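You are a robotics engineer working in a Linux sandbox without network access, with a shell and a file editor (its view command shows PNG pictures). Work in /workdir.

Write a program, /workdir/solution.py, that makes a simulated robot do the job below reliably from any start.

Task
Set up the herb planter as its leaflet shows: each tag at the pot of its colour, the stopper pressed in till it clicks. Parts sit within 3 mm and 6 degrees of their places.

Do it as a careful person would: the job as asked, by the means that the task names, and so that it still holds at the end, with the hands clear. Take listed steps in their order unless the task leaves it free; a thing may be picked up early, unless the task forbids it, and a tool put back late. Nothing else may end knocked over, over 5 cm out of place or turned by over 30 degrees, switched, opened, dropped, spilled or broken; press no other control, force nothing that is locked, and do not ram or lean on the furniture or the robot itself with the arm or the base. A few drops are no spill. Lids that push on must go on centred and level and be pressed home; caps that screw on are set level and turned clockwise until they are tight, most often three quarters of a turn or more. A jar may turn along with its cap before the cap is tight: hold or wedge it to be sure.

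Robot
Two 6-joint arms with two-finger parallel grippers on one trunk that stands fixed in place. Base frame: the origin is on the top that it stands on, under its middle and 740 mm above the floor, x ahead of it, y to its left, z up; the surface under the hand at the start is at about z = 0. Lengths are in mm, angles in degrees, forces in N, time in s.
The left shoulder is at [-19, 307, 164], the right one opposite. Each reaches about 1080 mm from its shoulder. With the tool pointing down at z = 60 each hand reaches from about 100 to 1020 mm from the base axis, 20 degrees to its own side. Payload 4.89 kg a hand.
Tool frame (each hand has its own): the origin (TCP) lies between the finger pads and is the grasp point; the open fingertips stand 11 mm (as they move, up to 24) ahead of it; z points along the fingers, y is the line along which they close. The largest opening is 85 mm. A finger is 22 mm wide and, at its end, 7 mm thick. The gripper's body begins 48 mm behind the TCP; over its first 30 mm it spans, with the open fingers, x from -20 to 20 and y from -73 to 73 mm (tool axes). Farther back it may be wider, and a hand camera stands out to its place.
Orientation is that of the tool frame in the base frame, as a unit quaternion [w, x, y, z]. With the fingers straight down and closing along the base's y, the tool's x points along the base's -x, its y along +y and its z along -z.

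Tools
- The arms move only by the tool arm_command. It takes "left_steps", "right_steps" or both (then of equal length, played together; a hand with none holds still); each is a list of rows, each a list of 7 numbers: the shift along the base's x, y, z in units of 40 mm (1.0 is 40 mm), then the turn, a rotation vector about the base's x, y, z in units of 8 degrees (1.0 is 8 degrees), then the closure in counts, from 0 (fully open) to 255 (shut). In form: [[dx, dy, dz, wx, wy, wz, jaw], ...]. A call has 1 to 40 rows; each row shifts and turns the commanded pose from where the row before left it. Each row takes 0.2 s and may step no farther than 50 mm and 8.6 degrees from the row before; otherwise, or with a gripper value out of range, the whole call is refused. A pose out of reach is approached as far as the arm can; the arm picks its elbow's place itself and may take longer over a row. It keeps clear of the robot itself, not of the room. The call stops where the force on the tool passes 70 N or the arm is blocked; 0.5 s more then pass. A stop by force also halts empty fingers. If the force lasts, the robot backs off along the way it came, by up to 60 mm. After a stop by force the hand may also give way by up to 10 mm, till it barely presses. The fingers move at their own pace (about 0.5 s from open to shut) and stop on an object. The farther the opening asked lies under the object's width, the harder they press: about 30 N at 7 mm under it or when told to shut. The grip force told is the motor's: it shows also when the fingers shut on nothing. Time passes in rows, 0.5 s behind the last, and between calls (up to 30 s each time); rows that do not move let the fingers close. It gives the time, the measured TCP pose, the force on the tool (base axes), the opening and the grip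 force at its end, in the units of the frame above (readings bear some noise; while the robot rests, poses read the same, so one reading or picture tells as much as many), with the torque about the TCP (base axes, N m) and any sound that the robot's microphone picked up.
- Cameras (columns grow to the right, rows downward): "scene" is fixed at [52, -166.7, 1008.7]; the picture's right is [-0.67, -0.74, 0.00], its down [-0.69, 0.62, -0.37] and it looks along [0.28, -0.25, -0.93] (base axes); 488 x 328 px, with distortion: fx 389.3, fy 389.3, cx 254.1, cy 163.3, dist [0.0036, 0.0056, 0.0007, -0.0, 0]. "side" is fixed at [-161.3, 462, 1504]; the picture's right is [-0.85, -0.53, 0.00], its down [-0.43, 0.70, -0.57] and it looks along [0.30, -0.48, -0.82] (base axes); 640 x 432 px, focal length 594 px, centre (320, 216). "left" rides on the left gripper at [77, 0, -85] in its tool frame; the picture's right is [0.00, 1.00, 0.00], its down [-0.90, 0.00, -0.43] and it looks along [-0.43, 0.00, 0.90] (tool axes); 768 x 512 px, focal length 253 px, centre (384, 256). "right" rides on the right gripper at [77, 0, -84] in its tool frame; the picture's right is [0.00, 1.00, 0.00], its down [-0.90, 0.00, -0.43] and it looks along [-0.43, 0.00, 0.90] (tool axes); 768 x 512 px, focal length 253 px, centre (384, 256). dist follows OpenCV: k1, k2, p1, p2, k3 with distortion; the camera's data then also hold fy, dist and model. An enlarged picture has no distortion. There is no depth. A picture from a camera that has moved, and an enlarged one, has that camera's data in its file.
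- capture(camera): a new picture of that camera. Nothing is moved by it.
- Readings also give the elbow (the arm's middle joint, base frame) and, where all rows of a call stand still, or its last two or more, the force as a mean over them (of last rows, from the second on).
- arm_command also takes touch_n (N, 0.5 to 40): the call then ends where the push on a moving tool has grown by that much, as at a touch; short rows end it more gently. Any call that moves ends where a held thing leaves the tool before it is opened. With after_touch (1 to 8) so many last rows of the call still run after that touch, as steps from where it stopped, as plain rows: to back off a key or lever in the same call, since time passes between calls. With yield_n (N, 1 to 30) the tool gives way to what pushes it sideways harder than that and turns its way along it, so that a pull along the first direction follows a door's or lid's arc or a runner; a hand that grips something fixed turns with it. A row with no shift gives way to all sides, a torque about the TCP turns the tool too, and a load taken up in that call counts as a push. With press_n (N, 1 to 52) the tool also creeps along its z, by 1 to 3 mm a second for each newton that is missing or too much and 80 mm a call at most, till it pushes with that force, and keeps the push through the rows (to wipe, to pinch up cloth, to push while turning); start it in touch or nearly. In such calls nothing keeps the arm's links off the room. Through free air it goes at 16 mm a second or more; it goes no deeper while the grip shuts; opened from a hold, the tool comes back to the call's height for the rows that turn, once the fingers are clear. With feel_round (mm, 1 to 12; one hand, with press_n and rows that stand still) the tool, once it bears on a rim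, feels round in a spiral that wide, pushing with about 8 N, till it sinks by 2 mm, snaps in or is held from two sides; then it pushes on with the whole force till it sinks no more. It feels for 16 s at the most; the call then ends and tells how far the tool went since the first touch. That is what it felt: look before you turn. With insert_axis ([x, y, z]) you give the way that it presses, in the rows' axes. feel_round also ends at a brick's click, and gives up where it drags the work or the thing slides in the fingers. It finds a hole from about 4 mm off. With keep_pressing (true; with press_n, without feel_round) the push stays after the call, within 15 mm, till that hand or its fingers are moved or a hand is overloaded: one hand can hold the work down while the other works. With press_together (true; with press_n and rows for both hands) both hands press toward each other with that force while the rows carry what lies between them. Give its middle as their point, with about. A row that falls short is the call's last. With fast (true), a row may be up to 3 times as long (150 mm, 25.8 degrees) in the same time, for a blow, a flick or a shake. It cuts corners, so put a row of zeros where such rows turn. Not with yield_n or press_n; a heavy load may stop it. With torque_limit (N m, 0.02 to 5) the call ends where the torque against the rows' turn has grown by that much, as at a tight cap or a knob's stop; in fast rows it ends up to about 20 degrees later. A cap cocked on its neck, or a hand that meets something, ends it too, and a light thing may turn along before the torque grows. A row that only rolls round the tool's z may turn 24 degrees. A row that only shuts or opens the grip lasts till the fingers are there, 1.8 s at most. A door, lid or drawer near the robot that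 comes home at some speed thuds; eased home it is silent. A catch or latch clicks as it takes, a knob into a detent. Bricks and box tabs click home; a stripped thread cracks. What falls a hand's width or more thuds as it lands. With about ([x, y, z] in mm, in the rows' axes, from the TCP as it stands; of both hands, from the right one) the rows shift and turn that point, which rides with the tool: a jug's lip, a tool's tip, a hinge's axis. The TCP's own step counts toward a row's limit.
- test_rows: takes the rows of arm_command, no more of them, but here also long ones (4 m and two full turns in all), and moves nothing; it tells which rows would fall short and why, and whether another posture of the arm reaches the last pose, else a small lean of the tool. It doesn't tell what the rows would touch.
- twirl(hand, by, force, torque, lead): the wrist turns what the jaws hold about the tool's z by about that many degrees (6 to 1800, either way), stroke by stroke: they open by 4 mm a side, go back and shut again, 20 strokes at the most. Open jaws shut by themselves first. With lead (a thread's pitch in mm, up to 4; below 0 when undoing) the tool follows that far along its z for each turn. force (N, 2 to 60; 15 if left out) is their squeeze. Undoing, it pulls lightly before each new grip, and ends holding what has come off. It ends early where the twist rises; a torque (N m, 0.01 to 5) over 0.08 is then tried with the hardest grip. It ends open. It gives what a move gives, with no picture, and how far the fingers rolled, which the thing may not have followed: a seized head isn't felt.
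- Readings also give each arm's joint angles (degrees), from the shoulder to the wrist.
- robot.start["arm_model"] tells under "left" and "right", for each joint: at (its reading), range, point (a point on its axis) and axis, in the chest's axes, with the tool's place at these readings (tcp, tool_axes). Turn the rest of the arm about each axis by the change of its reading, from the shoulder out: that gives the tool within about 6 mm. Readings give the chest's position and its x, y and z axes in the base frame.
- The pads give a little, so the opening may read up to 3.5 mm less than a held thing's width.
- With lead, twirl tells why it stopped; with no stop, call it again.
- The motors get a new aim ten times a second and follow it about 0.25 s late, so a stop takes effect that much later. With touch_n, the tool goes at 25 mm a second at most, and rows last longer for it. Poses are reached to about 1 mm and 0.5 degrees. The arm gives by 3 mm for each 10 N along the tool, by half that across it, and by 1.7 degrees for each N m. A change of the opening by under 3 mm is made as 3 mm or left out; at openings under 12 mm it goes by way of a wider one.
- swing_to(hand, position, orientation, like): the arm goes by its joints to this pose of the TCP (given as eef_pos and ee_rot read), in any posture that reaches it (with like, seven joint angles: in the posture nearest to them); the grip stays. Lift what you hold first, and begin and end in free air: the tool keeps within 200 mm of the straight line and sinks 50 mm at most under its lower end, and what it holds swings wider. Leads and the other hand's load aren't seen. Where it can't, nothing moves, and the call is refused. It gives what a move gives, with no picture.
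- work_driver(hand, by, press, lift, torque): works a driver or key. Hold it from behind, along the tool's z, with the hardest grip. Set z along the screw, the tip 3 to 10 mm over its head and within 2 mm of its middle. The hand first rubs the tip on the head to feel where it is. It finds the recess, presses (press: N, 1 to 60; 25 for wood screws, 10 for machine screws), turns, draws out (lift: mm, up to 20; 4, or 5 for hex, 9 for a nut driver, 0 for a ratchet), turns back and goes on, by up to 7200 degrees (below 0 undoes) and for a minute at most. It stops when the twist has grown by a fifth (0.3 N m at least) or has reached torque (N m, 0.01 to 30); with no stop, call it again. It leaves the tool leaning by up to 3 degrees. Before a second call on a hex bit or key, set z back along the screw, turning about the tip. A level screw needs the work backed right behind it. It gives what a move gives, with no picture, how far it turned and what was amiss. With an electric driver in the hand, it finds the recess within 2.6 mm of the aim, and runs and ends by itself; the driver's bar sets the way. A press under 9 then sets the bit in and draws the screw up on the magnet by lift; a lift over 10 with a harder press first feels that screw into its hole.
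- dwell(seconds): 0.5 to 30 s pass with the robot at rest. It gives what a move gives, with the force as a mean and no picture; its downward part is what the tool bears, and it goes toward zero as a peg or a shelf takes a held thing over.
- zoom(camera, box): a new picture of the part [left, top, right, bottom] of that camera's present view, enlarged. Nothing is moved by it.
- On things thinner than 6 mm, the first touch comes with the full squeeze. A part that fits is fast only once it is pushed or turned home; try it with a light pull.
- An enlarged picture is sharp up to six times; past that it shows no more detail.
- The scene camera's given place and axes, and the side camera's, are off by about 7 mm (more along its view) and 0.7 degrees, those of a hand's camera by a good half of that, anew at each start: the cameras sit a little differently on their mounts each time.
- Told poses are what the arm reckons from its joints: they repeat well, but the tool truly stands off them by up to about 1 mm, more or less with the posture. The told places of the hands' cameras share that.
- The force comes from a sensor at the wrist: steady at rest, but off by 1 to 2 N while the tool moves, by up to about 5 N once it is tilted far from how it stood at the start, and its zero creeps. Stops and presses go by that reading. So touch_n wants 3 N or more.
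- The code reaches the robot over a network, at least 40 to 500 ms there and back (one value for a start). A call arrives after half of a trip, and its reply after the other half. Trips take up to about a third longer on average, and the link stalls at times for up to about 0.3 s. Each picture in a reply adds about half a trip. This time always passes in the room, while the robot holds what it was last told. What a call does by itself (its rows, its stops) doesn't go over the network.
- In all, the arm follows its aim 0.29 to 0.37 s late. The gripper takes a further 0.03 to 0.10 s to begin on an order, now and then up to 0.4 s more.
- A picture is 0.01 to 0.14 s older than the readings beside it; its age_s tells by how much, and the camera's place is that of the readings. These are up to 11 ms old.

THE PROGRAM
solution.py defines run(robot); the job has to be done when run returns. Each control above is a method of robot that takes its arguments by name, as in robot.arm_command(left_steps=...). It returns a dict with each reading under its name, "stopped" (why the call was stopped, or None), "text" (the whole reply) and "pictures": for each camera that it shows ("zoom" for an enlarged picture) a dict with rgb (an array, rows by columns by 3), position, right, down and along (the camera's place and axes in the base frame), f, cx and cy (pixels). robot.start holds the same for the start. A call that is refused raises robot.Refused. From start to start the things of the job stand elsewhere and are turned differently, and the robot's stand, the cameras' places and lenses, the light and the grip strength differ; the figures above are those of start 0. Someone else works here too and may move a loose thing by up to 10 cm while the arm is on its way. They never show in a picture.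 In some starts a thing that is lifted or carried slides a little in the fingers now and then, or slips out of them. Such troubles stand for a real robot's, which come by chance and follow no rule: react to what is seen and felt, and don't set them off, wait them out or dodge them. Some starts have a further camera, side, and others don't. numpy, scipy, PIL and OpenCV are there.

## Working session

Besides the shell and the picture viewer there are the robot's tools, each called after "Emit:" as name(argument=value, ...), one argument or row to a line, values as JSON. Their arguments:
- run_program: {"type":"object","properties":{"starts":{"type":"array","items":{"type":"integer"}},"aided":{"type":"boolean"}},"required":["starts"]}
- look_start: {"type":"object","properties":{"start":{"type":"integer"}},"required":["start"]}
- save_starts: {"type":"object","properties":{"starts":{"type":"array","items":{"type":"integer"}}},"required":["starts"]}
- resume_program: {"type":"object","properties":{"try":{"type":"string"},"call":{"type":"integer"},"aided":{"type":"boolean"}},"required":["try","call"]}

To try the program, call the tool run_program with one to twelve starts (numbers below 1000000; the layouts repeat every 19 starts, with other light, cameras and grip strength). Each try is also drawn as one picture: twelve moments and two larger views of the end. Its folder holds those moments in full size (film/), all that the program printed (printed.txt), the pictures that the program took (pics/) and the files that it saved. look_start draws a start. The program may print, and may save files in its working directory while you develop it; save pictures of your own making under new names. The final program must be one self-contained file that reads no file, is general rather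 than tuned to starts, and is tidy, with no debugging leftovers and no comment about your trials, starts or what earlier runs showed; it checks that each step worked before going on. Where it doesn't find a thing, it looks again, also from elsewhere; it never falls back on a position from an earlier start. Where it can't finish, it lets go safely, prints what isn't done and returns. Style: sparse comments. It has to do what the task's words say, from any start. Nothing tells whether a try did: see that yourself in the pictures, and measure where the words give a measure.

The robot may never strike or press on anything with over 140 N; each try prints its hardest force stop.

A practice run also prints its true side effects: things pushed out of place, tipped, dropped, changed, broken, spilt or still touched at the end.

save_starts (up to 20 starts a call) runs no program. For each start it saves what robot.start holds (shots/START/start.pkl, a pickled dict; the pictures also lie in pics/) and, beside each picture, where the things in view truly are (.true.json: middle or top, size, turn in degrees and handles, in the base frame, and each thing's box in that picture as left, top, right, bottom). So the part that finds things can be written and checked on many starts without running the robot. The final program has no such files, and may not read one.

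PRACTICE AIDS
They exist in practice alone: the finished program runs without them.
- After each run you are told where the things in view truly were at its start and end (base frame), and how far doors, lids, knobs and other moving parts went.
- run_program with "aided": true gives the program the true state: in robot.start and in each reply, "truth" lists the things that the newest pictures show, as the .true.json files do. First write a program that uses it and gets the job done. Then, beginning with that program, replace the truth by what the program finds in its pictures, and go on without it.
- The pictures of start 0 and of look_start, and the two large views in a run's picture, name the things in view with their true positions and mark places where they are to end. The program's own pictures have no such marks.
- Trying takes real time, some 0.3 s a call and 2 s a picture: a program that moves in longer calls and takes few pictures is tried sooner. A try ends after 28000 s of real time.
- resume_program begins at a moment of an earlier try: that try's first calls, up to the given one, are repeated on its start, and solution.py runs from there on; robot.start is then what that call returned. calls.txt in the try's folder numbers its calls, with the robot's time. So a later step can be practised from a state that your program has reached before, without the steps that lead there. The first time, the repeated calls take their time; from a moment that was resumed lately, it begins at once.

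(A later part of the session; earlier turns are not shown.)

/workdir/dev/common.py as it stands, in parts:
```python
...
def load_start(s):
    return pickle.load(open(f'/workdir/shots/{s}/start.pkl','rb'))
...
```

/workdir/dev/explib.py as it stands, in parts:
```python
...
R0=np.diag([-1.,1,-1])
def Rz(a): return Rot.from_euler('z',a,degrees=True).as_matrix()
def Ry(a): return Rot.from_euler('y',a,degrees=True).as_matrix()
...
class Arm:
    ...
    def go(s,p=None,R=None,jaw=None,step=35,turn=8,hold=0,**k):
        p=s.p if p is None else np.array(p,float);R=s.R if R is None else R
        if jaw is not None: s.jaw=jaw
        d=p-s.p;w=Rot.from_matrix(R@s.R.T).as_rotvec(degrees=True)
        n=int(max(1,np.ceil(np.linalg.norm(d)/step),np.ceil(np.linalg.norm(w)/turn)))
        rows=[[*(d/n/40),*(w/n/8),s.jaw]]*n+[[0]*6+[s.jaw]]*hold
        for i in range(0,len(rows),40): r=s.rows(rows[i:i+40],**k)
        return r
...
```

```bash
mkdir -p /workdir/dev/src && cd /workdir/dev/src && cat > a_shapes.py <<'E'
"""Sets up the herb planter in the leaflet's order: deck, stopper, gauge tube, float, pots, tags.

Lengths are in mm, angles in degrees, poses are 4 x 4 matrices in the robot's base frame.
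"""
from collections import namedtuple
from itertools import product

import cv2
import numpy as np
from scipy.sparse.csgraph import dijkstra
from scipy.spatial import ConvexHull
from scipy.spatial.transform import Rotation

X, Y, Z = np.eye(3)
inv = np.linalg.inv


class Trouble(Exception):
    """A step did not go as planned."""


def norm(v):
    return np.sqrt(np.einsum("...i,...i", v, v))


def unit(v):
    return v / np.maximum(norm(v), 1e-9)[..., None]


def frame(rotation=np.eye(3), position=(0, 0, 0)):
    pose = np.eye(4)
    pose[:3, :3], pose[:3, 3] = rotation, position
    return pose


def shift(x=0.0, y=0.0, z=0.0):
    return frame(position=(x, y, z))


def turn(axis, degrees=1.0):
    return frame(Rotation.from_rotvec(np.multiply(axis, degrees), degrees=True).as_matrix())


def carry(pose, points):
    return np.asarray(points, float) @ pose[:3, :3].T + pose[:3, 3]


def twist(start, end):
    """Rotation vector, in base axes, from one pose to another."""
    return Rotation.from_matrix(end[:3, :3] @ start[:3, :3].T).as_rotvec(degrees=True)


def tilt(pose):
    return np.degrees(np.arccos(np.clip(pose[..., 2, 2], -1, 1)))


# ---------------------------------------------------------------- shapes

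class Solid:
    """A convex piece of a thing."""

    def __init__(self, points, colour=None, is_round=False):
        self.points, self.colour, self.is_round = np.array(points, float), colour, is_round
        self.low, self.high = self.points.min(0), self.points.max(0)
        hull = ConvexHull(self.points)
        self.planes = np.unique(hull.equations.round(6), axis=0)
        edges = []
        for i, j in product(range(len(hull.simplices)), range(3)):
            k = hull.neighbors[i, j]
            a, b = hull.equations[i, :3], hull.equations[k, :3]
            if k > i and a @ b < 0.99999:
                edges += segments(self.points[np.delete(hull.simplices[i], j)], a, b)
        self.edges = np.array(edges)

    def distance(self, points):
        if self.is_round:
            gaps = np.stack([norm(points[:, :2]) - self.high[0], points[:, 2] - self.high[2],
                             self.low[2] - points[:, 2]], 1)
        elif len(self.planes) > 6:
            gaps = np.maximum(points - self.high, self.low - points)
        else:
            gaps = points @ self.planes[:, :3].T + self.planes[:, 3]
        return norm(np.maximum(gaps, 0)) + np.minimum(gaps.max(1), 0)

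    def entry(self, eye, points):
        """Where the rays from eye enter, 1 being at the points; inf for those that miss."""
        gap = self.planes[:, :3] @ eye + self.planes[:, 3]
        slope = (points - eye) @ self.planes[:, :3].T
        at = -gap / np.where(np.abs(slope) < 1e-9, 1e-9, slope)
        first = np.where(slope < 0, at, 0).max(1)
        return np.where(first < np.where(slope >= 0, at, np.inf).min(1), first, np.inf)


def segments(line, face, other_face):
    """A polyline cut into short edges, each with the normals of the two faces that meet in it."""
    edges = []
    for a, b in zip(line[:-1], line[1:]):
        cuts = np.linspace(a, b, int(min(norm(b - a) // 10, 40)) + 2)
        edges += [(p, q, face, other_face) for p, q in zip(cuts[:-1], cuts[1:])]
    return edges


def circle(x, y, z, radius, sides=40):
    a = np.linspace(0, 2 * np.pi, sides + 1)
    return np.stack([x + radius * np.cos(a), y + radius * np.sin(a), np.full(sides + 1, z)], 1)


def oblong(x, y, z, length, width):
    corners = [(1, 1), (-1, 1), (-1, -1), (1, -1), (1, 1)]
    return np.array([(x + i * length / 2, y + j * width / 2, z) for i, j in corners])


def lathe(profile, colour=None):
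    return Solid(np.vstack([circle(0, 0, z, radius)[:-1] for radius, z in profile]), colour, True)


def block(length, width, bottom, top, colour=None, fillet=0.0):
    half = np.array([length, width, top - bottom]) / 2 - fillet
    bulges = fillet * unit(np.array([b for b in product((0, 1), repeat=3) if any(b)], float))
    corners = [sign * (half + bulge) for sign in product((-1, 1), repeat=3) for bulge in bulges]
    return Solid(np.unique(corners, axis=0) + (bottom + top) / 2 * Z, colour)


class Thing:
    """Convex pieces, and lines marked on upward faces, at a pose (None while not found)."""

    def __init__(self, name, solids, marks=(), pose=None):
        self.name, self.solids, self.pose = name, solids, pose
        self.marks = np.array([e for line in marks for e in segments(line, Z, Z)]).reshape(-1, 4, 3)
        points = np.vstack([s.points for s in solids])
        self.low, self.high = points.min(0), points.max(0)
        self.middle, self.radius = (self.low + self.high) / 2, norm(self.high - self.low) / 2

    @property
    def centre(self):
        return carry(self.pose, self.middle)

    def distance(self, points, within=np.inf):
        local = carry(inv(self.pose), points)
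        gaps = norm(np.maximum(np.maximum(local - self.high, self.low - local), 0))
        near = gaps < within
        if near.any():
            gaps[near] = np.min([s.distance(local[near]) for s in self.solids], 0)
        return gaps

    def entry(self, eye, points):
        back = inv(self.pose)
        eye, points = carry(back, eye), carry(back, points)
        rays, result = unit(points - eye), np.full(len(points), np.inf)
        near = norm(np.cross(rays, self.middle - eye)) < self.radius
        if near.any():
            result[near] = np.min([s.entry(eye, points[near]) for s in self.solids], 0)
        return result

    def balls(self):
        """Balls (x, y, z, radius) that fill the thing, in its own frame."""
        balls = []
        for s in self.solids:
            size = s.high - s.low
            radius = size[0] / 2 if s.is_round else max(size.min() / 2, size.max() / 28)
            spans = [np.linspace(a + radius, b - radius, int((b - a) / (1.7 * radius)) + 1)
                     if b - a > 2.01 * radius else [(a + b) / 2] for a, b in zip(s.low, s.high)]
            balls += [(*p, radius) for p in product(*spans)]
        return np.array(balls)
E
cat > c_arm.py <<'E'


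# ---------------------------------------------------------------- arms

DOWN = frame(np.diag([-1.0, 1.0, -1.0]))
CAMERA = shift(77, 0, -83.5) @ turn(Y, -25.5) @ turn(Z, 90)
JOINT_PACE = np.array([1.0, 1.0, 0.8, 0.4, 0.4, 0.3])
MAST = np.array([(0, 0, 10, 55), (0, 0, 55, 45), (55, 0, 110, 32), (10, 0, 110, 36), (-40, 0, 110, 36),
                 (-85, 0, 110, 36), (-114, -46, 850, 110), (0, -130, 960, 110)]
                + [(-160 * t, 6, 110 + 654 * t, 36) for t in np.linspace(0, 1, 18)])


def fingertip(opening):
    """How far the fingertips stand ahead of the TCP."""
    return np.sqrt(57.5 ** 2 - (opening / 2 - 5.5) ** 2) - 33


def hand_balls(opening):
    """Balls (x, y, z, radius, room wanted around it) that cover the hand, in the tool frame."""
    y, z = opening / 2, fingertip(opening)
    balls = [(x, y + 3.5, z - back, 3.7, 3) for x in (-7.4, 0, 7.4) for back in (3.7, 10, 18, 26, 34)]
    balls += [(x, y + 7, z - back, 5.5, 4) for x in (-2.5, 2.5) for back in (11.5, 20, 29)]
    balls += [(0, y + 10, z - 43, 11, 8), (0, y + 22, z - 50, 11, 8), (0, 46, -78, 14, 8)]
    knuckle, elbow = np.array([y + 23, z - 52]), np.array([55 + opening / 9, -64 - opening / 4])
    balls += [(x, *(knuckle + t * (elbow - knuckle)), 9, 8) for x in (-6, 6) for t in (0.15, 0.55, 1)]
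    inner, pivot = np.array([y + 7.7, z - 45]), np.array([13, -77])
    balls += [(x, *(inner + t * (pivot - inner)), 7, 5) for x in (-13, 13) for t in (0, 0.25, 0.5, 0.75)]
    balls += [(x, -v, *rest) for x, v, *rest in balls]
    balls += [(0, v, -66, 19, 5) for v in (-14, 14)] + [(0, 0, -92, 38, 10), (-37, 0, -102, 24, 10)]
    balls += [(0, 0, back, 43, 14) for back in (-125, -165, -212, -262)]
    return np.array(balls + [(85, 0, -97, 26, 10), (55, 0, -112, 12, 10)])


class Arm:
    """One arm: its readings and its kinematics."""

    def __init__(self, name, start):
        self.name, self.side = name, -1 if name == "left" else 1
        model = start["arm_model"][name]
        self.base = np.add(model["point"][0], start["chest position"])
        self.limits = np.delete(model["range"], 2, 0).T + [[4], [-4]]
        self.mount, self.bias = np.eye(4), np.eye(4)
        self.held, self.hold = None, None
        self.read(start)
        self.opening = min(self.width, 85.0)

    def read(self, reply):
        w, x, y, z = reply[self.name + "_ee_rot"]
        self.reading = frame(Rotation.from_quat([x, y, z, w]).as_matrix(), reply[self.name + "_eef_pos"])
        self.joints = np.delete(reply[self.name + "_joint angles"], 2)
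        self.width = reply[self.name + "_grip_width"]
        self.force = np.array(reply[self.name + "_contact_force"])

    @property
    def tool(self):
        return self.reading @ self.bias

    def forward(self, joints):
        """Tool poses, and balls (x, y, z, radius) along the links, for rows of joint angles."""
        pan, lift, bend, pitch, yaw, roll = np.radians(np.atleast_2d(joints)).T[..., None]
        out = np.cos(pan) * X + self.side * np.sin(pan) * Y
        across = self.side * np.cross(Z, out)
        upper, fore, riser = (np.sin(a) * out + np.cos(a) * Z for a in (lift, lift + bend, lift + bend - pitch))
        neck = self.side * np.cross(across, riser)
        shoulder = self.base + 138 * across
        elbow = shoulder + 425 * upper
        wrist = elbow - 131 * across + 392 * fore
        along = np.cos(yaw) * across - np.sin(yaw) * riser
        thumb = -np.cos(roll) * neck - self.side * np.sin(roll) * np.cross(along, neck)
        tools = np.tile(np.eye(4), (len(out), 1, 1))
        tools[:, :3] = np.stack([thumb, np.cross(along, thumb), along,
                                 wrist + 127 * across + 100 * neck + 242 * along], 2)
        links = [(self.base + 0 * out, Z, (-150, -100), 73), (self.base + 0 * out, Z, (-40, 15), 62),
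                 (self.base, across, (60, 110, 155), 61), (shoulder, upper, (70, 140, 210, 280, 350), 52),
                 (elbow, across, (10, -50, -110), 57), (wrist, -fore, range(330, 0, -55), 41),
                 (wrist, across, (-20, 30, 80, 125), 42), (wrist + 127 * across, neck, (50, 105), 42)]
        balls = [np.hstack([start + step * way, np.full((len(out), 1), radius)])
                 for start, way, steps, radius in links for step in steps]
        return tools, np.stack(balls, 1)

    def inverse(self, tools):
        """Joint angles for tool poses, with elbow and wrist as at the start; nan where out of reach."""
        tools = np.reshape(tools, (-1, 4, 4))
        thumb, along = tools[:, :3, 0], tools[:, :3, 2]
        wrist = tools[:, :3, 3] - 242 * along - self.base
        with np.errstate(invalid="ignore", divide="ignore"):
            pan = self.side * np.arctan2(wrist[:, 1], wrist[:, 0]) - np.arcsin(134 / norm(wrist[:, :2]))
            out = np.cos(pan)[:, None] * X + self.side * np.sin(pan)[:, None] * Y
            across = self.side * np.cross(Z, out)
            yaw = np.arccos((across * along).sum(1))
            riser = (np.cos(yaw)[:, None] * across - along) / np.sin(yaw)[:, None]
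            neck = self.side * np.cross(across, riser)
            far, high = ((wrist - 100 * neck) * out).sum(1), (wrist - 100 * neck)[:, 2]
            bend = np.arccos((far ** 2 + high ** 2 - 425 ** 2 - 392 ** 2) / (2 * 425 * 392))
            lift = np.arctan2(far, high) - np.arctan2(392 * np.sin(bend), 425 + 392 * np.cos(bend))
            pitch = lift + bend - np.arctan2((riser * out).sum(1), riser[:, 2])
            roll = np.arctan2(-self.side * (thumb * np.cross(along, neck)).sum(1), -(thumb * neck).sum(1))
            joints = np.degrees(np.stack([pan, lift, bend, pitch, yaw, roll], 1))
            good = ((joints > self.limits[0]) & (joints < self.limits[1])).all(1)
            good &= (joints[:, 2] > 20) & (np.abs(joints[:, 4] - 90) < 70)
        return np.where(good[:, None], joints, np.nan)

    def balls(self, joints=None, opening=None):
        """All of the arm as balls (x, y, z, radius)."""
        tools, links = self.forward(self.joints if joints is None else joints)
        hand = hand_balls(min(self.width, 85) if opening is None else opening)
        return np.vstack([links[0], np.c_[carry(self.tool if joints is None else tools[0], hand[:, :3]), hand[:, 3]]])
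E
cd /workdir; cat > /tmp/l.py <<'E'
import sys; sys.path.insert(0,'dev')
from common import *
exec(open('dev/src/a_shapes.py').read()+open('dev/src/c_arm.py').read())
np.set_printoptions(precision=2,suppress=True,linewidth=200)
for s in (0,7,13):
  st=load_start(s)
  for n in ('left','right'):
    A=Arm(n,st); T,b=A.forward(A.joints)
    print(T[0,:3,3]-A.tool[:3,3],twist(T[0],A.tool),A.inverse(A.tool)[0]-A.joints)
    q=A.joints+np.random.uniform(-40,40,(5,6)); print(np.abs(A.inverse(A.forward(q)[0])-q).max(1))
    # against the told model
    m=st['arm_model'][n]; q7=np.insert(q[0],2,0); P=frame(np.array(m['tool_axes']).T,m['tcp'])
    for j in reversed(range(7)):
        P=shift(*m['point'][j])@turn(m['axis'][j],q7[j]-m['at'][j])@shift(*-np.array(m['point'][j]))@P
    P=shift(*st['chest position'])@P; T=A.forward(q[0])[0][0]; print('  model',P[:3,3]-T[:3,3],twist(P,T))
    p=st['pictures'][n]; C=frame(np.stack([p['right'],p['down'],p['along']],1),p['position']); print('  cam',(inv(A.tool@CAMERA)@C)[:3,3],twist(A.tool@CAMERA,C))
E
python /tmp/l.py; sed -n 1,60p runs/005_start0/printed.txt | cut -c1-200; grep -n "def run" -A40 runs/005_start0/solution.py | head -60
```

```text
[-0.51 -0.38  0.22] [ 0.   -0.    0.11] [-0.06  0.01  0.02  0.03  0.    0.06]
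[0. 0. 0. 0. 0.]
  model [0.05 0.02 0.01] [0.01 0.   0.  ]
  cam [ 0.75  0.13 -0.49] [ 0.02 -0.08  0.02]
[-0.64 -0.5  -0.15] [-0.  -0.   0.1] [ 0.16  0.09 -0.06  0.02  0.    0.06]
[0. 0. 0. 0. 0.]
  model [-0.03  0.04 -0.01] [ 0. -0. -0.]
  cam [ 0.5  -0.4   0.37] [ 0.01 -0.07  0.05]
[-0.66 -0.13 -0.38] [-0.03 -0.06  0.  ] [-0.04  0.01 -0.05  0.02  0.   -0.04]
[0. 0. 0. 0. 0.]
  model [ 0.07 -0.1   0.06] [ 0.01  0.   -0.  ]
  cam [-0.07  0.8  -0.28] [-0.01  0.09  0.  ]
[-0.19  0.04  0.31] [ 0.1  -0.02 -0.  ] [ 0.05  0.07 -0.   -0.04  0.    0.05]
[0. 0. 0. 0. 0.]
  model [-0.01  0.03  0.01] [-0.01  0.    0.  ]
  cam [-0.9   0.37  0.62] [ 0.01  0.08 -0.02]
[-0.25  0.15 -0.02] [ 0.06 -0.04  0.  ] [ 0.03  0.05 -0.06 -0.02  0.07  0.03]
[0. 0. 0. 0. 0.]
  model [-0.03  0.1   0.  ] [-0.  0. -0.]
  cam [ 0.5   0.43 -0.52] [-0.07  0.01 -0.  ]
[-0.43  0.46 -0.35] [-0.    0.    0.01] [-0.08  0.06 -0.07 -0.02  0.   -0.1 ]
[ 0.    0.   49.24  0.    0.  ]
  model [ 0.01 -0.02 -0.04] [ 0.  0. -0.]
  cam [1.25 0.23 0.44] [-0.03 -0.04 -0.07]
right 6 {} t 2.1 p [378.8, -330.2, 199.8] [-0.001, 0.0, 1.0, -0.002] F [0.4, -0.7, -0.2] T [0.09, 0.06, 0.0] w 85.1 0.0 j [-8.0, -24.0, 0.0, 130.3, 106.3, 90.2, -8.0] None [] rt 1.8
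left 4 {} t 3.9 p [379.8, 0.2, 249.3] [0.001, -0.001, 1.0, 0.0] F [0.2, 0.3, 0.5] T [-0.05, 0.01, 0.0] w 85.1 0.0 j [38.0, 4.1, 0.0, 100.2, 104.3, 90.0, 38.1] None [] rt 1.2
left 12 {} t 7.2 p [380.2, -20.4, 250.8] [-0.001, 0.708, 0.706, 0.001] F [-0.5, 0.9, -0.2] T [-0.13, -0.08, 0.0] w 85.1 0.0 j [39.8, 6.4, 0.0, 97.4, 103.7, 90.1, -50.4] None [] rt 2.2
left 9 {} t 9.9 p [379.6, -80.1, 180.3] [0.376, 0.599, 0.598, -0.376] F [1.2, 0.4, 1.6] T [0.36, -0.07, -0.17] w 85.1 0.0 j [23.1, 19.0, 0.0, 132.2, 190.3, 34.0, -45.7] None [] rt 1.9
g0z rt 1.0
right 12 {} t 14.1 p [379.4, -329.7, 199.4] [0.0, -0.706, 0.708, 0.001] F [0.1, -0.4, -0.1] T [0.06, 0.03, -0.02] w 85.1 0.0 j [-8.1, -23.9, 0.0, 130.3, 106.3, 89.9, -97.9] None [] rt 2.3
g1z rt 1.2
right 5 {} t 16.6 p [379.4, -329.7, 199.3] [0.0, -0.706, 0.708, 0.001] F [0.2, -0.1, -0.3] T [0.02, 0.04, 0.0] w 65.1 0.1 j [-8.1, -23.9, 0.0, 130.3, 106.3, 89.9, -97.8] None [] rt 1.2
gj60 rt 0.9
right 5 {} t 19.7 p [379.4, -329.7, 199.3] [0.0, -0.706, 0.708, 0.001] F [0.2, -0.3, -0.3] T [0.05, 0.04, -0.01] w 45.1 0.1 j [-8.1, -23.9, 0.0, 130.3, 106.3, 89.9, -97.8] None [] rt 1.1
gj120 rt 1.1
right 5 {} t 22.6 p [379.4, -329.7, 199.3] [0.0, -0.706, 0.708, 0.001] F [0.3, -0.1, -0.2] T [0.0, 0.04, -0.01] w 25.3 0.1 j [-8.1, -23.9, 0.0, 130.3, 106.3, 89.9, -97.8] None [] rt 1.5
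gj180 rt 0.9
right 5 {} t 25.6 p [379.3, -329.7, 199.3] [0.0, -0.706, 0.708, 0.001] F [0.2, 0.0, -0.2] T [-0.01, 0.04, -0.01] w 0.0 22.4 j [-8.1, -23.9, 0.0, 130.3, 106.3, 89.9, -97.8] None [] rt 1.3
gj255 rt 1.2
right 5 {} t 28.9 p [379.4, -329.7, 199.3] [0.0, -0.706, 0.708, 0.001] F [0.3, -0.1, -0.1] T [0.02, 0.05, 0.0] w 85.1 0.1 j [-8.1, -23.9, 0.0, 130.3, 106.3, 89.9, -97.9] None [] rt 1.6
right 1 {} t 30.4 p [379.4, -329.7, 199.3] [0.0, -0.706, 0.708, 0.001] F [0.2, -0.4, -0.3] T [0.06, 0.03, -0.01] w 85.1 0.1 j [-8.1, -23.9, 0.0, 130.3, 106.3, 89.9, -97.9] None [] rt 0.9
   dwell 0.1 [379.4, -329.7, 199.3] [0.0, -0.706, 0.708, 0.001] [0.2, -0.1, -0.2]
right 1 {} t 32.8 p [380.1, -330.4, 199.5] [0.0, -0.706, 0.708, 0.001] F [0.4, -0.3, -0.5] T [0.03, 0.08, -0.01] w 85.1 0.2 j [-8.2, -23.8, 0.0, 130.2, 106.4, 89.9, -98.0] None [] rt 0.9
   dwell 0.2 [380.1, -330.4, 199.5] [0.0, -0.706, 0.708, 0.001] [0.4, -0.2, -0.8]
right 1 {} t 35.2 p [380.1, -330.4, 199.5] [0.0, -0.706, 0.708, 0.001] F [0.3, -0.3, -0.6] T [0.03, 0.06, -0.01] w 85.1 0.2 j [-8.2, -23.8, 0.0, 130.3, 106.4, 89.9, -98.0] None [] rt 0.8
   dwell 0.2 [380.1, -330.4, 199.5] [0.0, -0.706, 0.708, 0.001] [0.4, -0.3, -0.5]
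right 1 {} t 37.6 p [380.1, -330.4, 199.5] [0.0, -0.706, 0.708, 0.001] F [0.2, -0.3, -0.7] T [0.04, 0.03, -0.01] w 85.1 0.1 j [-8.2, -23.8, 0.0, 130.3, 106.4, 89.9, -98.0] None [] rt 0.8
   dwell 0.5 [380.1, -330.4, 199.5] [0.0, -0.706, 0.708, 0.001] [0.2, -0.2, -0.7]
right 1 {} t 40.0 p [380.8, -329.7, 199.3] [0.0, -0.706, 0.708, 0.001] F [0.0, -0.5, -0.6] T [0.06, 0.0, -0.01] w 85.1 0.1 j [-8.0, -23.6, 0.0, 130.2, 106.4, 89.9, -97.8] None [] rt 0.8
   dwell 0.5 [380.8, -329.7, 199.3] [0.0, -0.706, 0.708, 0.001] [0.1, -0.4, -0.5]
right 1 {} t 42.4 p [380.8, -329.7, 199.3] [0.0, -0.706, 0.708, 0.001] F [-0.1, -0.5, -0.5] T [0.07, -0.01, 0.0] w 85.1 0.0 j [-8.0, -23.6, 0.0, 130.2, 106.4, 89.9, -97.8] None [] rt 0.8
   dwell -0.3 [380.8, -329.7, 199.3] [0.0, -0.706, 0.708, 0.001] [-0.1, -0.4, -0.6]
right 1 {} t 45.0 p [380.8, -329.7, 199.3] [0.0, -0.706, 0.708, 0.001] F [0.0, -0.3, -0.6] T [0.05, -0.02, 0.0] w 85.1 0.0 j [-8.0, -23.6, 0.0, 130.2, 106.4, 89.9, -97.8] None [] rt 1.1
   dwell -0.3 [380.8, -329.7, 199.3] [0.0, -0.706, 0.708, 0.001] [0.0, -0.4, -0.5]
right 1 {} t 47.4 p [381.4, -330.3, 199.3] [0.0, -0.706, 0.708, 0.001] F [-0.1, -0.3, -0.5] T [0.04, -0.01, 0.0] w 85.1 0.0 j [-8.1, -23.5, 0.0, 130.1, 106.5, 89.9, -97.9] None [] rt 0.7
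   dwell 1 [381.4, -330.3, 199.3] [0.0, -0.706, 0.708, 0.001] [-0.2, -0.2, -0.2]
right 1 {} t 49.8 p [383.1, -330.3, 199.4] [0.0, -0.706, 0.708, 0.001] F [0.1, 0.4, 0.0] T [-0.07, 0.02, 0.0] w 85.1 0.1 j [-8.1, -23.2, 0.0, 130.0, 106.6, 89.9, -97.8] None [] rt 0.8
   dwell 1 [383.0, -330.3, 199.4] [0.0, -0.706, 0.708, 0.001] [0.1, 0.5, 0.2]
right 1 {} t 52.2 p [381.6, -330.2, 200.3] [0.0, -0.706, 0.708, 0.001] F [0.0, 0.0, -0.2] T [-0.01, 0.0, -0.01] w 85.1 0.1 j [-8.1, -23.6, 0.0, 130.0, 106.3, 89.9, -97.9] None [] rt 0.9
   dwell -1 [381.6, -330.2, 200.3] [0.0, -0.706, 0.708, 0.001] [0.3, 0.0, -0.3]
right 1 {} t 54.7 p [381.6, -330.2, 200.3] [0.0, -0.706, 0.708, 0.001] F [0.2, -0.1, -0.1] T [0.02, 0.03, -0.01] w 85.1 0.0 j [-8.1, -23.6, 0.0, 130.0, 106.3, 89.9, -97.9] None [] rt 0.8
   dwell 0 [381.6, -330.2, 200.3] [0.0, -0.706, 0.708, 0.001] [0.1, -0.2, -0.2]
right 1 {} t 57.1 p [381.6, -330.2, 200.3] [0.0, -0.706, 0.708, 0.001] F [0.3, -0.1, -0.1] T [0.01, 0.05, -0.01] w 85.1 0.0 j [-8.1, -23.6, 0.0, 130.0, 106.3, 89.9, -97.9] None [] rt 1.1
   dwell 0 [381.6, -330.2, 200.3] [0.0, -0.706, 0.708, 0.001] [0.2, -0.1, -0.3]
{'stopped': None, 'text': "right hand would fall short: row 1, 2, 3 (row 1: the arm would meet the robot's body; short by 34.0 mm and 0.0 degrees; no clear posture reaches the last pose from here)", '
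{'stopped': None, 'text': 'every row is in reach', 'every row is in reach': '', 'pictures': {}}
50:def run(robot):
51-    A=Arm(robot,'right');B=Arm(robot,'left')
52-    A.go([380,-330,200],R0)
53-    B.go([380,0,250],R0)
54-    B.go([380,-20,250],Rz(-90)@R0)
55-    # camera looks along -y
56-    B.go([380,-80,180],Rz(-90)@Ry(-64.5)@R0)
57-    B.keep('g0');B.zoom([370,-330,270],110,'g0z')
58-    A.go(R=Rz(90)@R0);B.zoom([380,-330,270],110,'g1z')
59-    for j in (60,120,180,255):
60-        A.go(jaw=j,hold=4);B.zoom([380,-330,250],90,f'gj{j}');A.keep(f'own{j}')
61-    A.go(jaw=0,hold=4);A.keep('own0')
62-    for d in (0.1,0.2,0.2,0.5,0.5,-0.3,-0.3,1,1,-1,0,0):
63-        A.rows([[d/40,0,0,0,0,0,0]])
64-        r=robot.dwell(seconds=0.5);print('   dwell',d,r['right_eef_pos'],r['right_ee_rot'],r['right_contact_force'])
65-    r=robot.test_rows(right_steps=[[-4,0,-2,0,0,0,0],[-1,0,0,0,0,0,0],[-1,0,0,0,0,0,0]]);print(r)
66-    r=robot.test_rows(right_steps=[[1,0,0,0,0,0,0]]);print(r)
```

```bash
cd /workdir; cp dev/explib.py solution.py; cat >> solution.py <<'E'
def run(robot):
    A=Arm(robot,'right')
    A.go([400,-400,140],R0)
    def step(row,tag,**k):
        r=robot.arm_command(right_steps=[list(map(float,row))+[0]],**k)
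        r=robot.capture(camera='right');p=r['pictures']['right']
        C=np.stack([p['right'],p['down'],p['along']],1)
        N=R0@Ry(-25.5)@Rz(90)
        w=Rot.from_matrix(C@N.T).as_rotvec(degrees=True)
        t=p['position']-C@(Ry(-25.5)@Rz(90)).T@[77,0,-83.5]
        print(tag,r['right_eef_pos'],r['right_ee_rot'],np.round(t,2),np.round(w,2),r['right_joint angles'])
    for i in range(10): step([.25/40,0,0,0,0,0],'x')
    for i in range(8): step([0,.25/40,0,0,0,0],'y')
    for i in range(6): step([0,0,.25/40,0,0,0],'z')
    for i in range(10): step([0,0,0,.1/8,0,0],'rx')
    for i in range(8): step([0,0,0,0,.1/8,0],'ry')
    for i in range(6): step([0,0,0,0,0,.15/8],'rz')
    for i in range(8): step([.25/40,0,-2/40,0,0,0],'xt',touch_n=6)
E
```

```text
(no output)
```

Emit:
run_program(
  starts=[0],
  aided=true,
)

```text
start 0: the program crashed; ended at 4 s after 3 calls; force stops 0; side effects: none; picture: runs/011_start0/film.png
truly, at the start (base frame, mm): planter deck middle [302.0, -355.0, 9.0], turned -90.0 degrees; orange basil pot middle [309.0, -116.0, 46.0], turned -33.0 degrees; orange basil tag middle [238.0, -611.0, 27.0], turned -89.0 degrees; blue chive pot middle [426.0, -145.0, 57.0], turned -35.0 degrees; blue chive tag middle [239.0, -666.0, 27.0], turned -89.0 degrees; yellow thyme pot middle [162.0, -204.0, 44.0], turned -142.0 degrees; yellow thyme tag middle [237.0, -556.0, 27.0], turned -89.0 degrees; gauge tube middle [374.0, -727.0, 31.0], turned 70.0 degrees; gauge float middle [300.0, -609.0, 41.0], turned -89.0 degrees; filler stopper middle [417.0, -746.0, 12.0], turned 95.0 degrees; return spring middle [428.0, 103.0, 40.0], turned -90.0 degrees; return spring middle [428.0, 157.0, 40.0], turned -90.0 degrees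; planter tank middle [433.0, -360.0, 34.0], turned -90.0 degrees; spring holder middle [428.0, 130.0, 16.0], turned -90.0 degrees; planter parts holder middle [270.0, -610.0, 12.0], turned -89.0 degrees; post cap middle [333.0, 125.0, 10.0], turned -90.0 degrees
truly, at the end (base frame, mm): planter deck middle [302.0, -355.0, 9.0], turned -90.0 degrees; orange basil pot middle [309.0, -116.0, 46.0], turned -33.0 degrees; orange basil tag middle [238.0, -611.0, 27.0], turned -89.0 degrees; blue chive pot middle [426.0, -145.0, 57.0], turned -35.0 degrees; blue chive tag middle [239.0, -666.0, 27.0], turned -89.0 degrees; yellow thyme pot middle [162.0, -204.0, 44.0], turned -142.0 degrees; yellow thyme tag middle [237.0, -556.0, 27.0], turned -89.0 degrees; gauge tube middle [374.0, -727.0, 31.0], turned 70.0 degrees; gauge float middle [300.0, -609.0, 41.0], turned -89.0 degrees; filler stopper middle [417.0, -746.0, 12.0], turned 95.0 degrees; planter tank middle [433.0, -360.0, 34.0], turned -90.0 degrees; herb planter leaflet middle [632.0, -394.0, 133.0], turned -93.0 degrees; planter parts holder middle [270.0, -610.0, 12.0], turned -89.0 degrees; return spring middle [428.0, 103.0, 40.0], turned -90.0 degrees; return spring middle [428.0, 157.0, 40.0], turned -90.0 degrees; spring holder middle [428.0, 130.0, 16.0], turned -90.0 degrees
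r 6 {} [399.3, -399.8, 139.6] F [0.2, -0.6, -0.1] w 85.1 0.0  
Traceback (most recent call last):
  File "solution.py", line 69, in run
    for i in range(10): step([.25/40,0,0,0,0,0],'x')
                        ~~~~^^^^^^^^^^^^^^^^^^^^^^^^
  File "solution.py", line 68, in step
    print(tag,r['right_eef_pos'],r['right_ee_rot'],np.round(t,2),np.round(w,2),r['right_joint angles'])
              ~^^^^^^^^^^^^^^^^^
KeyError: 'right_eef_pos'
```

```bash
cd /workdir; sed -i "s/r=robot.capture(camera='right');p=r\['pictures'\]\['right'\]/c=robot.capture(camera='right');p=c['pictures']['right']/" solution.py; grep -n "capture" solution.py
```

```text
47:        s.read(s.robot.capture(camera=s.name))
63:        c=robot.capture(camera='right');p=c['pictures']['right']
```

Emit:
run_program(
  starts=[0],
  aided=true,
)

```text
start 0: the program ran to its end; ended at 90 s after 113 calls; force stops 0; side effects: none; picture: runs/012_start0/film.png
truly, at the start (base frame, mm): planter deck middle [302.0, -355.0, 9.0], turned -90.0 degrees; orange basil pot middle [309.0, -116.0, 46.0], turned -33.0 degrees; orange basil tag middle [238.0, -611.0, 27.0], turned -89.0 degrees; blue chive pot middle [426.0, -145.0, 57.0], turned -35.0 degrees; blue chive tag middle [239.0, -666.0, 27.0], turned -89.0 degrees; yellow thyme pot middle [162.0, -204.0, 44.0], turned -142.0 degrees; yellow thyme tag middle [237.0, -556.0, 27.0], turned -89.0 degrees; gauge tube middle [374.0, -727.0, 31.0], turned 70.0 degrees; gauge float middle [300.0, -609.0, 41.0], turned -89.0 degrees; filler stopper middle [417.0, -746.0, 12.0], turned 95.0 degrees; return spring middle [428.0, 103.0, 40.0], turned -90.0 degrees; return spring middle [428.0, 157.0, 40.0], turned -90.0 degrees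; planter tank middle [433.0, -360.0, 34.0], turned -90.0 degrees; spring holder middle [428.0, 130.0, 16.0], turned -90.0 degrees; planter parts holder middle [270.0, -610.0, 12.0], turned -89.0 degrees; post cap middle [333.0, 125.0, 10.0], turned -90.0 degrees
truly, at the end (base frame, mm): planter deck middle [302.0, -355.0, 9.0], turned -90.0 degrees; orange basil pot middle [309.0, -116.0, 46.0], turned -33.0 degrees; orange basil tag middle [238.0, -611.0, 27.0], turned -89.0 degrees; blue chive pot middle [426.0, -145.0, 57.0], turned -35.0 degrees; blue chive tag middle [239.0, -666.0, 27.0], turned -89.0 degrees; yellow thyme pot middle [162.0, -204.0, 44.0], turned -142.0 degrees; yellow thyme tag middle [237.0, -556.0, 27.0], turned -89.0 degrees; gauge tube middle [374.0, -727.0, 31.0], turned 70.0 degrees; gauge float middle [300.0, -609.0, 41.0], turned -89.0 degrees; filler stopper middle [417.0, -746.0, 12.0], turned 95.0 degrees; planter tank middle [433.0, -360.0, 34.0], turned -90.0 degrees; herb planter leaflet middle [632.0, -394.0, 133.0], turned -93.0 degrees; planter parts holder middle [270.0, -610.0, 12.0], turned -89.0 degrees; return spring middle [428.0, 103.0, 40.0], turned -90.0 degrees; return spring middle [428.0, 157.0, 40.0], turned -90.0 degrees; spring holder middle [428.0, 130.0, 16.0], turned -90.0 degrees
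07] [-20.2, -17.7, 0.0, 135.7, 117.2, 89.0, -20.3]
ry [401.9, -398.2, 141.1] [-0.005, 0.0, 1.0, 0.01] [ 402.2  -397.45  141.1 ] [0.92 0.68 0.07] [-20.0, -17.6, 0.0, 135.6, 117.1, 89.2, -20.0]
ry [401.9, -398.3, 141.1] [-0.007, 0.0, 1.0, 0.008] [ 402.07 -397.56  140.98] [0.91 0.7  0.08] [-19.9, -17.5, 0.0, 135.5, 117.1, 89.4, -19.9]
ry [401.9, -398.3, 141.0] [-0.007, 0.0, 1.0, 0.008] [ 402.07 -397.56  140.98] [0.91 0.7  0.08] [-19.9, -17.5, 0.0, 135.5, 117.1, 89.4, -19.9]
rz [401.9, -398.3, 141.1] [-0.007, 0.0, 1.0, 0.008] [ 402.07 -397.56  140.98] [0.91 0.7  0.08] [-19.9, -17.5, 0.0, 135.5, 117.1, 89.4, -19.9]
rz [401.9, -398.3, 141.1] [-0.007, 0.0, 1.0, 0.008] [ 402.18 -397.56  140.98] [0.91 0.7  0.08] [-19.9, -17.5, 0.0, 135.5, 117.1, 89.4, -19.9]
rz [401.2, -398.8, 141.1] [-0.007, -0.004, 1.0, 0.008] [ 401.68 -397.98  140.89] [0.91 0.69 0.6 ] [-20.0, -17.5, 0.0, 135.6, 117.0, 89.4, -20.5]
rz [401.3, -398.7, 141.1] [-0.007, -0.004, 1.0, 0.008] [ 401.67 -397.97  140.89] [0.91 0.7  0.59] [-20.0, -17.5, 0.0, 135.6, 117.0, 89.4, -20.5]
rz [401.3, -398.7, 141.1] [-0.007, -0.004, 1.0, 0.008] [ 401.67 -397.98  140.89] [0.91 0.7  0.6 ] [-20.0, -17.5, 0.0, 135.6, 117.0, 89.4, -20.5]
rz [401.3, -398.7, 141.1] [-0.007, -0.009, 1.0, 0.008] [ 401.76 -398.13  141.01] [0.9  0.69 1.08] [-20.0, -17.5, 0.0, 135.6, 117.0, 89.4, -21.0]
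xt [401.3, -398.7, 139.1] [-0.007, -0.009, 1.0, 0.008] [ 401.55 -398.03  138.9 ] [0.92 0.69 1.07] [-20.0, -17.3, 0.0, 135.8, 117.4, 89.4, -21.0]
xt [401.1, -398.9, 136.9] [-0.007, -0.009, 1.0, 0.008] [ 401.65 -398.04  136.9 ] [0.9  0.69 1.08] [-20.0, -17.1, 0.0, 136.0, 117.8, 89.4, -21.0]
xt [401.9, -398.0, 134.9] [-0.007, -0.009, 1.0, 0.008] [ 402.16 -397.12  134.89] [0.9  0.69 1.09] [-19.8, -16.8, 0.0, 136.2, 118.3, 89.4, -20.8]
xt [402.5, -399.0, 132.8] [-0.007, -0.009, 1.0, 0.008] [ 402.74 -397.67  132.67] [0.89 0.71 1.06] [-19.9, -16.5, 0.0, 136.3, 118.7, 89.4, -20.9]
xt [402.6, -398.5, 131.1] [-0.007, -0.009, 1.0, 0.008] [ 402.64 -397.61  130.99] [0.91 0.7  1.09] [-19.8, -16.3, 0.0, 136.5, 119.1, 89.4, -20.9]
xt [402.6, -398.5, 129.1] [-0.007, -0.009, 1.0, 0.008] [ 402.9  -397.74  128.73] [0.91 0.66 1.07] [-19.8, -16.1, 0.0, 136.7, 119.6, 89.4, -20.9]
xt [402.4, -398.8, 127.0] [-0.007, -0.009, 1.0, 0.008] [ 402.77 -397.64  126.91] [0.9  0.68 1.09] [-19.8, -15.9, 0.0, 136.9, 120.0, 89.4, -20.9]
xt [402.5, -398.6, 124.9] [-0.007, -0.009, 1.0, 0.008] [ 402.96 -397.61  124.59] [0.91 0.69 1.09] [-19.8, -15.7, 0.0, 137.2, 120.4, 89.4, -20.9]
```

```bash
cd /workdir; cat runs/012_start0/printed.txt
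```

```text
r 6 {} [399.3, -400.3, 139.5] F [0.0, -0.4, 0.0] w 85.1 0.0  
x [399.3, -400.5, 139.7] [0.0, 0.0, 1.0, 0.0] [ 399.49 -399.82  139.59] [-0.01 -0.06  0.07] [-19.9, -18.2, 0.0, 136.5, 118.3, 90.0, -19.9]
x [399.3, -400.5, 139.7] [0.0, 0.0, 1.0, 0.0] [ 399.49 -399.82  139.59] [-0.01 -0.06  0.07] [-19.9, -18.2, 0.0, 136.5, 118.3, 90.0, -19.9]
x [399.8, -399.8, 139.5] [0.0, 0.0, 1.0, 0.0] [ 400.09 -398.59  139.49] [ 0.01 -0.06  0.08] [-19.8, -18.1, 0.0, 136.5, 118.4, 90.0, -19.8]
x [400.6, -400.6, 139.6] [0.0, 0.0, 1.0, 0.0] [ 400.81 -399.47  139.2 ] [ 0.01 -0.08  0.08] [-19.8, -17.9, 0.0, 136.4, 118.4, 90.0, -19.8]
x [400.6, -400.5, 139.6] [0.0, 0.0, 1.0, 0.0] [ 400.81 -399.47  139.2 ] [ 0.01 -0.08  0.08] [-19.8, -17.9, 0.0, 136.4, 118.4, 90.0, -19.8]
x [400.6, -400.5, 139.6] [0.0, 0.0, 1.0, 0.0] [ 400.71 -399.47  139.2 ] [ 0.01 -0.08  0.08] [-19.8, -17.9, 0.0, 136.4, 118.4, 90.0, -19.8]
x [400.6, -400.5, 139.6] [0.0, 0.0, 1.0, 0.0] [ 400.71 -399.47  139.2 ] [ 0.01 -0.08  0.08] [-19.8, -17.9, 0.0, 136.4, 118.4, 90.0, -19.8]
x [400.6, -400.5, 139.6] [0.0, 0.0, 1.0, 0.0] [ 400.71 -399.47  139.2 ] [ 0.01 -0.08  0.08] [-19.8, -17.9, 0.0, 136.4, 118.4, 90.0, -19.8]
x [400.6, -400.5, 139.6] [0.0, 0.0, 1.0, 0.0] [ 400.81 -399.47  139.2 ] [ 0.01 -0.08  0.08] [-19.8, -17.9, 0.0, 136.4, 118.4, 90.0, -19.8]
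x [401.9, -400.1, 139.5] [0.0, 0.0, 1.0, 0.0] [ 402.01 -399.48  139.4 ] [ 0.01 -0.08  0.08] [-19.7, -17.7, 0.0, 136.2, 118.5, 90.0, -19.7]
y [401.5, -400.1, 139.4] [0.0, 0.0, 1.0, 0.0] [ 402.01 -399.48  139.4 ] [ 0.01 -0.08  0.08] [-19.8, -17.8, 0.0, 136.3, 118.5, 90.0, -19.8]
y [401.5, -400.2, 139.4] [0.0, 0.0, 1.0, 0.0] [ 402.01 -399.48  139.4 ] [ 0.01 -0.08  0.08] [-19.8, -17.8, 0.0, 136.3, 118.5, 90.0, -19.8]
y [401.5, -400.1, 139.4] [0.0, 0.0, 1.0, 0.0] [ 402.01 -399.48  139.4 ] [ 0.01 -0.08  0.08] [-19.8, -17.8, 0.0, 136.3, 118.5, 90.0, -19.8]
y [401.5, -400.1, 139.4] [0.0, 0.0, 1.0, 0.0] [ 402.01 -399.48  139.4 ] [ 0.01 -0.08  0.08] [-19.8, -17.8, 0.0, 136.3, 118.5, 90.0, -19.8]
y [401.4, -399.2, 139.4] [0.0, 0.0, 1.0, 0.0] [ 401.51 -398.42  139.2 ] [-0.   -0.08  0.06] [-19.6, -17.8, 0.0, 136.3, 118.5, 90.0, -19.6]
y [401.5, -399.2, 139.4] [0.0, 0.0, 1.0, 0.0] [ 401.51 -398.42  139.2 ] [-0.01 -0.08  0.06] [-19.6, -17.8, 0.0, 136.3, 118.5, 90.0, -19.6]
y [401.5, -399.2, 139.4] [0.0, 0.0, 1.0, 0.0] [ 401.51 -398.42  139.2 ] [-0.01 -0.08  0.06] [-19.6, -17.8, 0.0, 136.3, 118.5, 90.0, -19.6]
y [401.4, -399.2, 139.4] [0.0, 0.0, 1.0, 0.0] [ 401.51 -398.42  139.2 ] [-0.   -0.08  0.06] [-19.6, -17.8, 0.0, 136.3, 118.5, 90.0, -19.6]
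z [401.4, -399.2, 139.4] [0.0, 0.0, 1.0, 0.0] [ 401.51 -398.42  139.2 ] [-0.   -0.08  0.06] [-19.6, -17.8, 0.0, 136.3, 118.5, 90.0, -19.6]
z [401.3, -399.1, 140.6] [0.0, 0.0, 1.0, 0.0] [ 401.91 -398.43  140.19] [-0.01 -0.07  0.07] [-19.6, -17.8, 0.0, 136.2, 118.3, 90.0, -19.6]
z [401.2, -399.1, 140.6] [0.0, 0.0, 1.0, 0.0] [ 401.9  -398.42  140.19] [-0.01 -0.07  0.07] [-19.6, -17.8, 0.0, 136.2, 118.3, 90.0, -19.6]
z [401.2, -399.1, 140.6] [0.0, 0.0, 1.0, 0.0] [ 401.9  -398.43  140.19] [-0.01 -0.07  0.07] [-19.6, -17.8, 0.0, 136.2, 118.3, 90.0, -19.6]
z [401.2, -399.1, 140.6] [0.0, 0.0, 1.0, 0.0] [ 401.9  -398.42  140.19] [-0.01 -0.07  0.07] [-19.6, -17.8, 0.0, 136.2, 118.3, 90.0, -19.6]
z [401.5, -399.3, 140.9] [0.0, 0.0, 1.0, 0.0] [ 401.72 -398.32  141.11] [ 0.   -0.08  0.06] [-19.6, -17.9, 0.0, 136.1, 118.2, 90.0, -19.6]
rx [401.4, -399.3, 141.3] [0.0, 0.0, 1.0, 0.0] [ 401.7  -398.32  141.09] [ 0.   -0.07  0.06] [-19.6, -17.9, 0.0, 136.1, 118.1, 90.0, -19.6]
rx [401.4, -399.3, 141.3] [0.0, 0.0, 1.0, 0.0] [ 401.7  -398.3   141.09] [ 0.01 -0.07  0.06] [-19.6, -17.9, 0.0, 136.1, 118.1, 90.0, -19.6]
rx [401.4, -399.3, 141.3] [0.0, 0.0, 1.0, 0.0] [ 401.7  -398.3   141.09] [ 0.01 -0.07  0.06] [-19.6, -17.9, 0.0, 136.1, 118.1, 90.0, -19.6]
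rx [401.4, -399.3, 141.3] [0.0, 0.0, 1.0, 0.0] [ 401.7  -398.3   141.09] [ 0.01 -0.07  0.06] [-19.6, -17.9, 0.0, 136.1, 118.1, 90.0, -19.6]
rx [401.5, -399.3, 141.2] [0.0, 0.0, 1.0, 0.004] [ 401.9  -398.16  141.3 ] [ 0.5  -0.07  0.07] [-19.9, -18.0, 0.0, 136.1, 117.9, 89.5, -20.0]
rx [401.5, -399.4, 141.2] [0.0, 0.0, 1.0, 0.004] [ 401.9  -398.26  141.29] [ 0.5  -0.07  0.07] [-19.9, -18.0, 0.0, 136.1, 117.9, 89.6, -19.9]
rx [401.5, -399.4, 141.2] [0.0, 0.0, 1.0, 0.004] [ 401.9  -398.26  141.3 ] [ 0.5  -0.07  0.07] [-19.9, -18.0, 0.0, 136.1, 117.9, 89.6, -19.9]
rx [401.5, -399.4, 141.2] [0.0, 0.0, 1.0, 0.004] [ 401.9  -398.26  141.3 ] [ 0.5  -0.07  0.07] [-19.9, -18.0, 0.0, 136.1, 117.9, 89.6, -19.9]
rx [400.6, -398.8, 141.3] [-0.001, 0.0, 1.0, 0.01] [ 402.04 -397.52  141.23] [ 0.93 -0.02  0.09] [-20.3, -18.1, 0.0, 136.1, 117.6, 89.0, -20.3]
rx [401.7, -398.3, 141.1] [-0.001, 0.0, 1.0, 0.008] [ 402.04 -397.52  141.14] [ 0.93 -0.03  0.09] [-20.1, -17.9, 0.0, 136.0, 117.7, 89.1, -20.1]
ry [401.7, -398.3, 141.1] [-0.001, 0.0, 1.0, 0.008] [ 402.04 -397.52  141.14] [ 0.93 -0.02  0.09] [-20.1, -17.9, 0.0, 136.0, 117.7, 89.1, -20.1]
ry [401.7, -398.3, 141.1] [-0.001, 0.0, 1.0, 0.008] [ 402.05 -397.52  141.14] [ 0.93 -0.03  0.09] [-20.1, -17.9, 0.0, 136.0, 117.7, 89.1, -20.1]
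ry [401.7, -398.3, 141.1] [-0.001, 0.0, 1.0, 0.008] [ 402.04 -397.52  141.14] [ 0.93 -0.02  0.09] [-20.1, -17.9, 0.0, 136.0, 117.7, 89.1, -20.1]
ry [401.7, -398.3, 141.1] [-0.001, 0.0, 1.0, 0.008] [ 402.04 -397.52  141.14] [ 0.93 -0.03  0.09] [-20.1, -17.9, 0.0, 136.0, 117.7, 89.1, -20.1]
ry [401.8, -398.4, 141.1] [-0.003, 0.0, 1.0, 0.011] [ 401.98 -397.71  141.05] [1.3  0.35 0.07] [-20.2, -17.7, 0.0, 135.7, 117.2, 89.0, -20.3]
ry [401.9, -398.2, 141.1] [-0.005, 0.0, 1.0, 0.01] [ 402.2  -397.45  141.1 ] [0.92 0.68 0.07] [-20.0, -17.6, 0.0, 135.6, 117.1, 89.2, -20.0]
ry [401.9, -398.3, 141.1] [-0.007, 0.0, 1.0, 0.008] [ 402.07 -397.56  140.98] [0.91 0.7  0.08] [-19.9, -17.5, 0.0, 135.5, 117.1, 89.4, -19.9]
ry [401.9, -398.3, 141.0] [-0.007, 0.0, 1.0, 0.008] [ 402.07 -397.56  140.98] [0.91 0.7  0.08] [-19.9, -17.5, 0.0, 135.5, 117.1, 89.4, -19.9]
rz [401.9, -398.3, 141.1] [-0.007, 0.0, 1.0, 0.008] [ 402.07 -397.56  140.98] [0.91 0.7  0.08] [-19.9, -17.5, 0.0, 135.5, 117.1, 89.4, -19.9]
rz [401.9, -398.3, 141.1] [-0.007, 0.0, 1.0, 0.008] [ 402.18 -397.56  140.98] [0.91 0.7  0.08] [-19.9, -17.5, 0.0, 135.5, 117.1, 89.4, -19.9]
rz [401.2, -398.8, 141.1] [-0.007, -0.004, 1.0, 0.008] [ 401.68 -397.98  140.89] [0.91 0.69 0.6 ] [-20.0, -17.5, 0.0, 135.6, 117.0, 89.4, -20.5]
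rz [401.3, -398.7, 141.1] [-0.007, -0.004, 1.0, 0.008] [ 401.67 -397.97  140.89] [0.91 0.7  0.59] [-20.0, -17.5, 0.0, 135.6, 117.0, 89.4, -20.5]
rz [401.3, -398.7, 141.1] [-0.007, -0.004, 1.0, 0.008] [ 401.67 -397.98  140.89] [0.91 0.7  0.6 ] [-20.0, -17.5, 0.0, 135.6, 117.0, 89.4, -20.5]
rz [401.3, -398.7, 141.1] [-0.007, -0.009, 1.0, 0.008] [ 401.76 -398.13  141.01] [0.9  0.69 1.08] [-20.0, -17.5, 0.0, 135.6, 117.0, 89.4, -21.0]
xt [401.3, -398.7, 139.1] [-0.007, -0.009, 1.0, 0.008] [ 401.55 -398.03  138.9 ] [0.92 0.69 1.07] [-20.0, -17.3, 0.0, 135.8, 117.4, 89.4, -21.0]
xt [401.1, -398.9, 136.9] [-0.007, -0.009, 1.0, 0.008] [ 401.65 -398.04  136.9 ] [0.9  0.69 1.08] [-20.0, -17.1, 0.0, 136.0, 117.8, 89.4, -21.0]
xt [401.9, -398.0, 134.9] [-0.007, -0.009, 1.0, 0.008] [ 402.16 -397.12  134.89] [0.9  0.69 1.09] [-19.8, -16.8, 0.0, 136.2, 118.3, 89.4, -20.8]
xt [402.5, -399.0, 132.8] [-0.007, -0.009, 1.0, 0.008] [ 402.74 -397.67  132.67] [0.89 0.71 1.06] [-19.9, -16.5, 0.0, 136.3, 118.7, 89.4, -20.9]
xt [402.6, -398.5, 131.1] [-0.007, -0.009, 1.0, 0.008] [ 402.64 -397.61  130.99] [0.91 0.7  1.09] [-19.8, -16.3, 0.0, 136.5, 119.1, 89.4, -20.9]
xt [402.6, -398.5, 129.1] [-0.007, -0.009, 1.0, 0.008] [ 402.9  -397.74  128.73] [0.91 0.66 1.07] [-19.8, -16.1, 0.0, 136.7, 119.6, 89.4, -20.9]
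xt [402.4, -398.8, 127.0] [-0.007, -0.009, 1.0, 0.008] [ 402.77 -397.64  126.91] [0.9  0.68 1.09] [-19.8, -15.9, 0.0, 136.9, 120.0, 89.4, -20.9]
xt [402.5, -398.6, 124.9] [-0.007, -0.009, 1.0, 0.008] [ 402.96 -397.61  124.59] [0.91 0.69 1.09] [-19.8, -15.7, 0.0, 137.2, 120.4, 89.4, -20.9]
```

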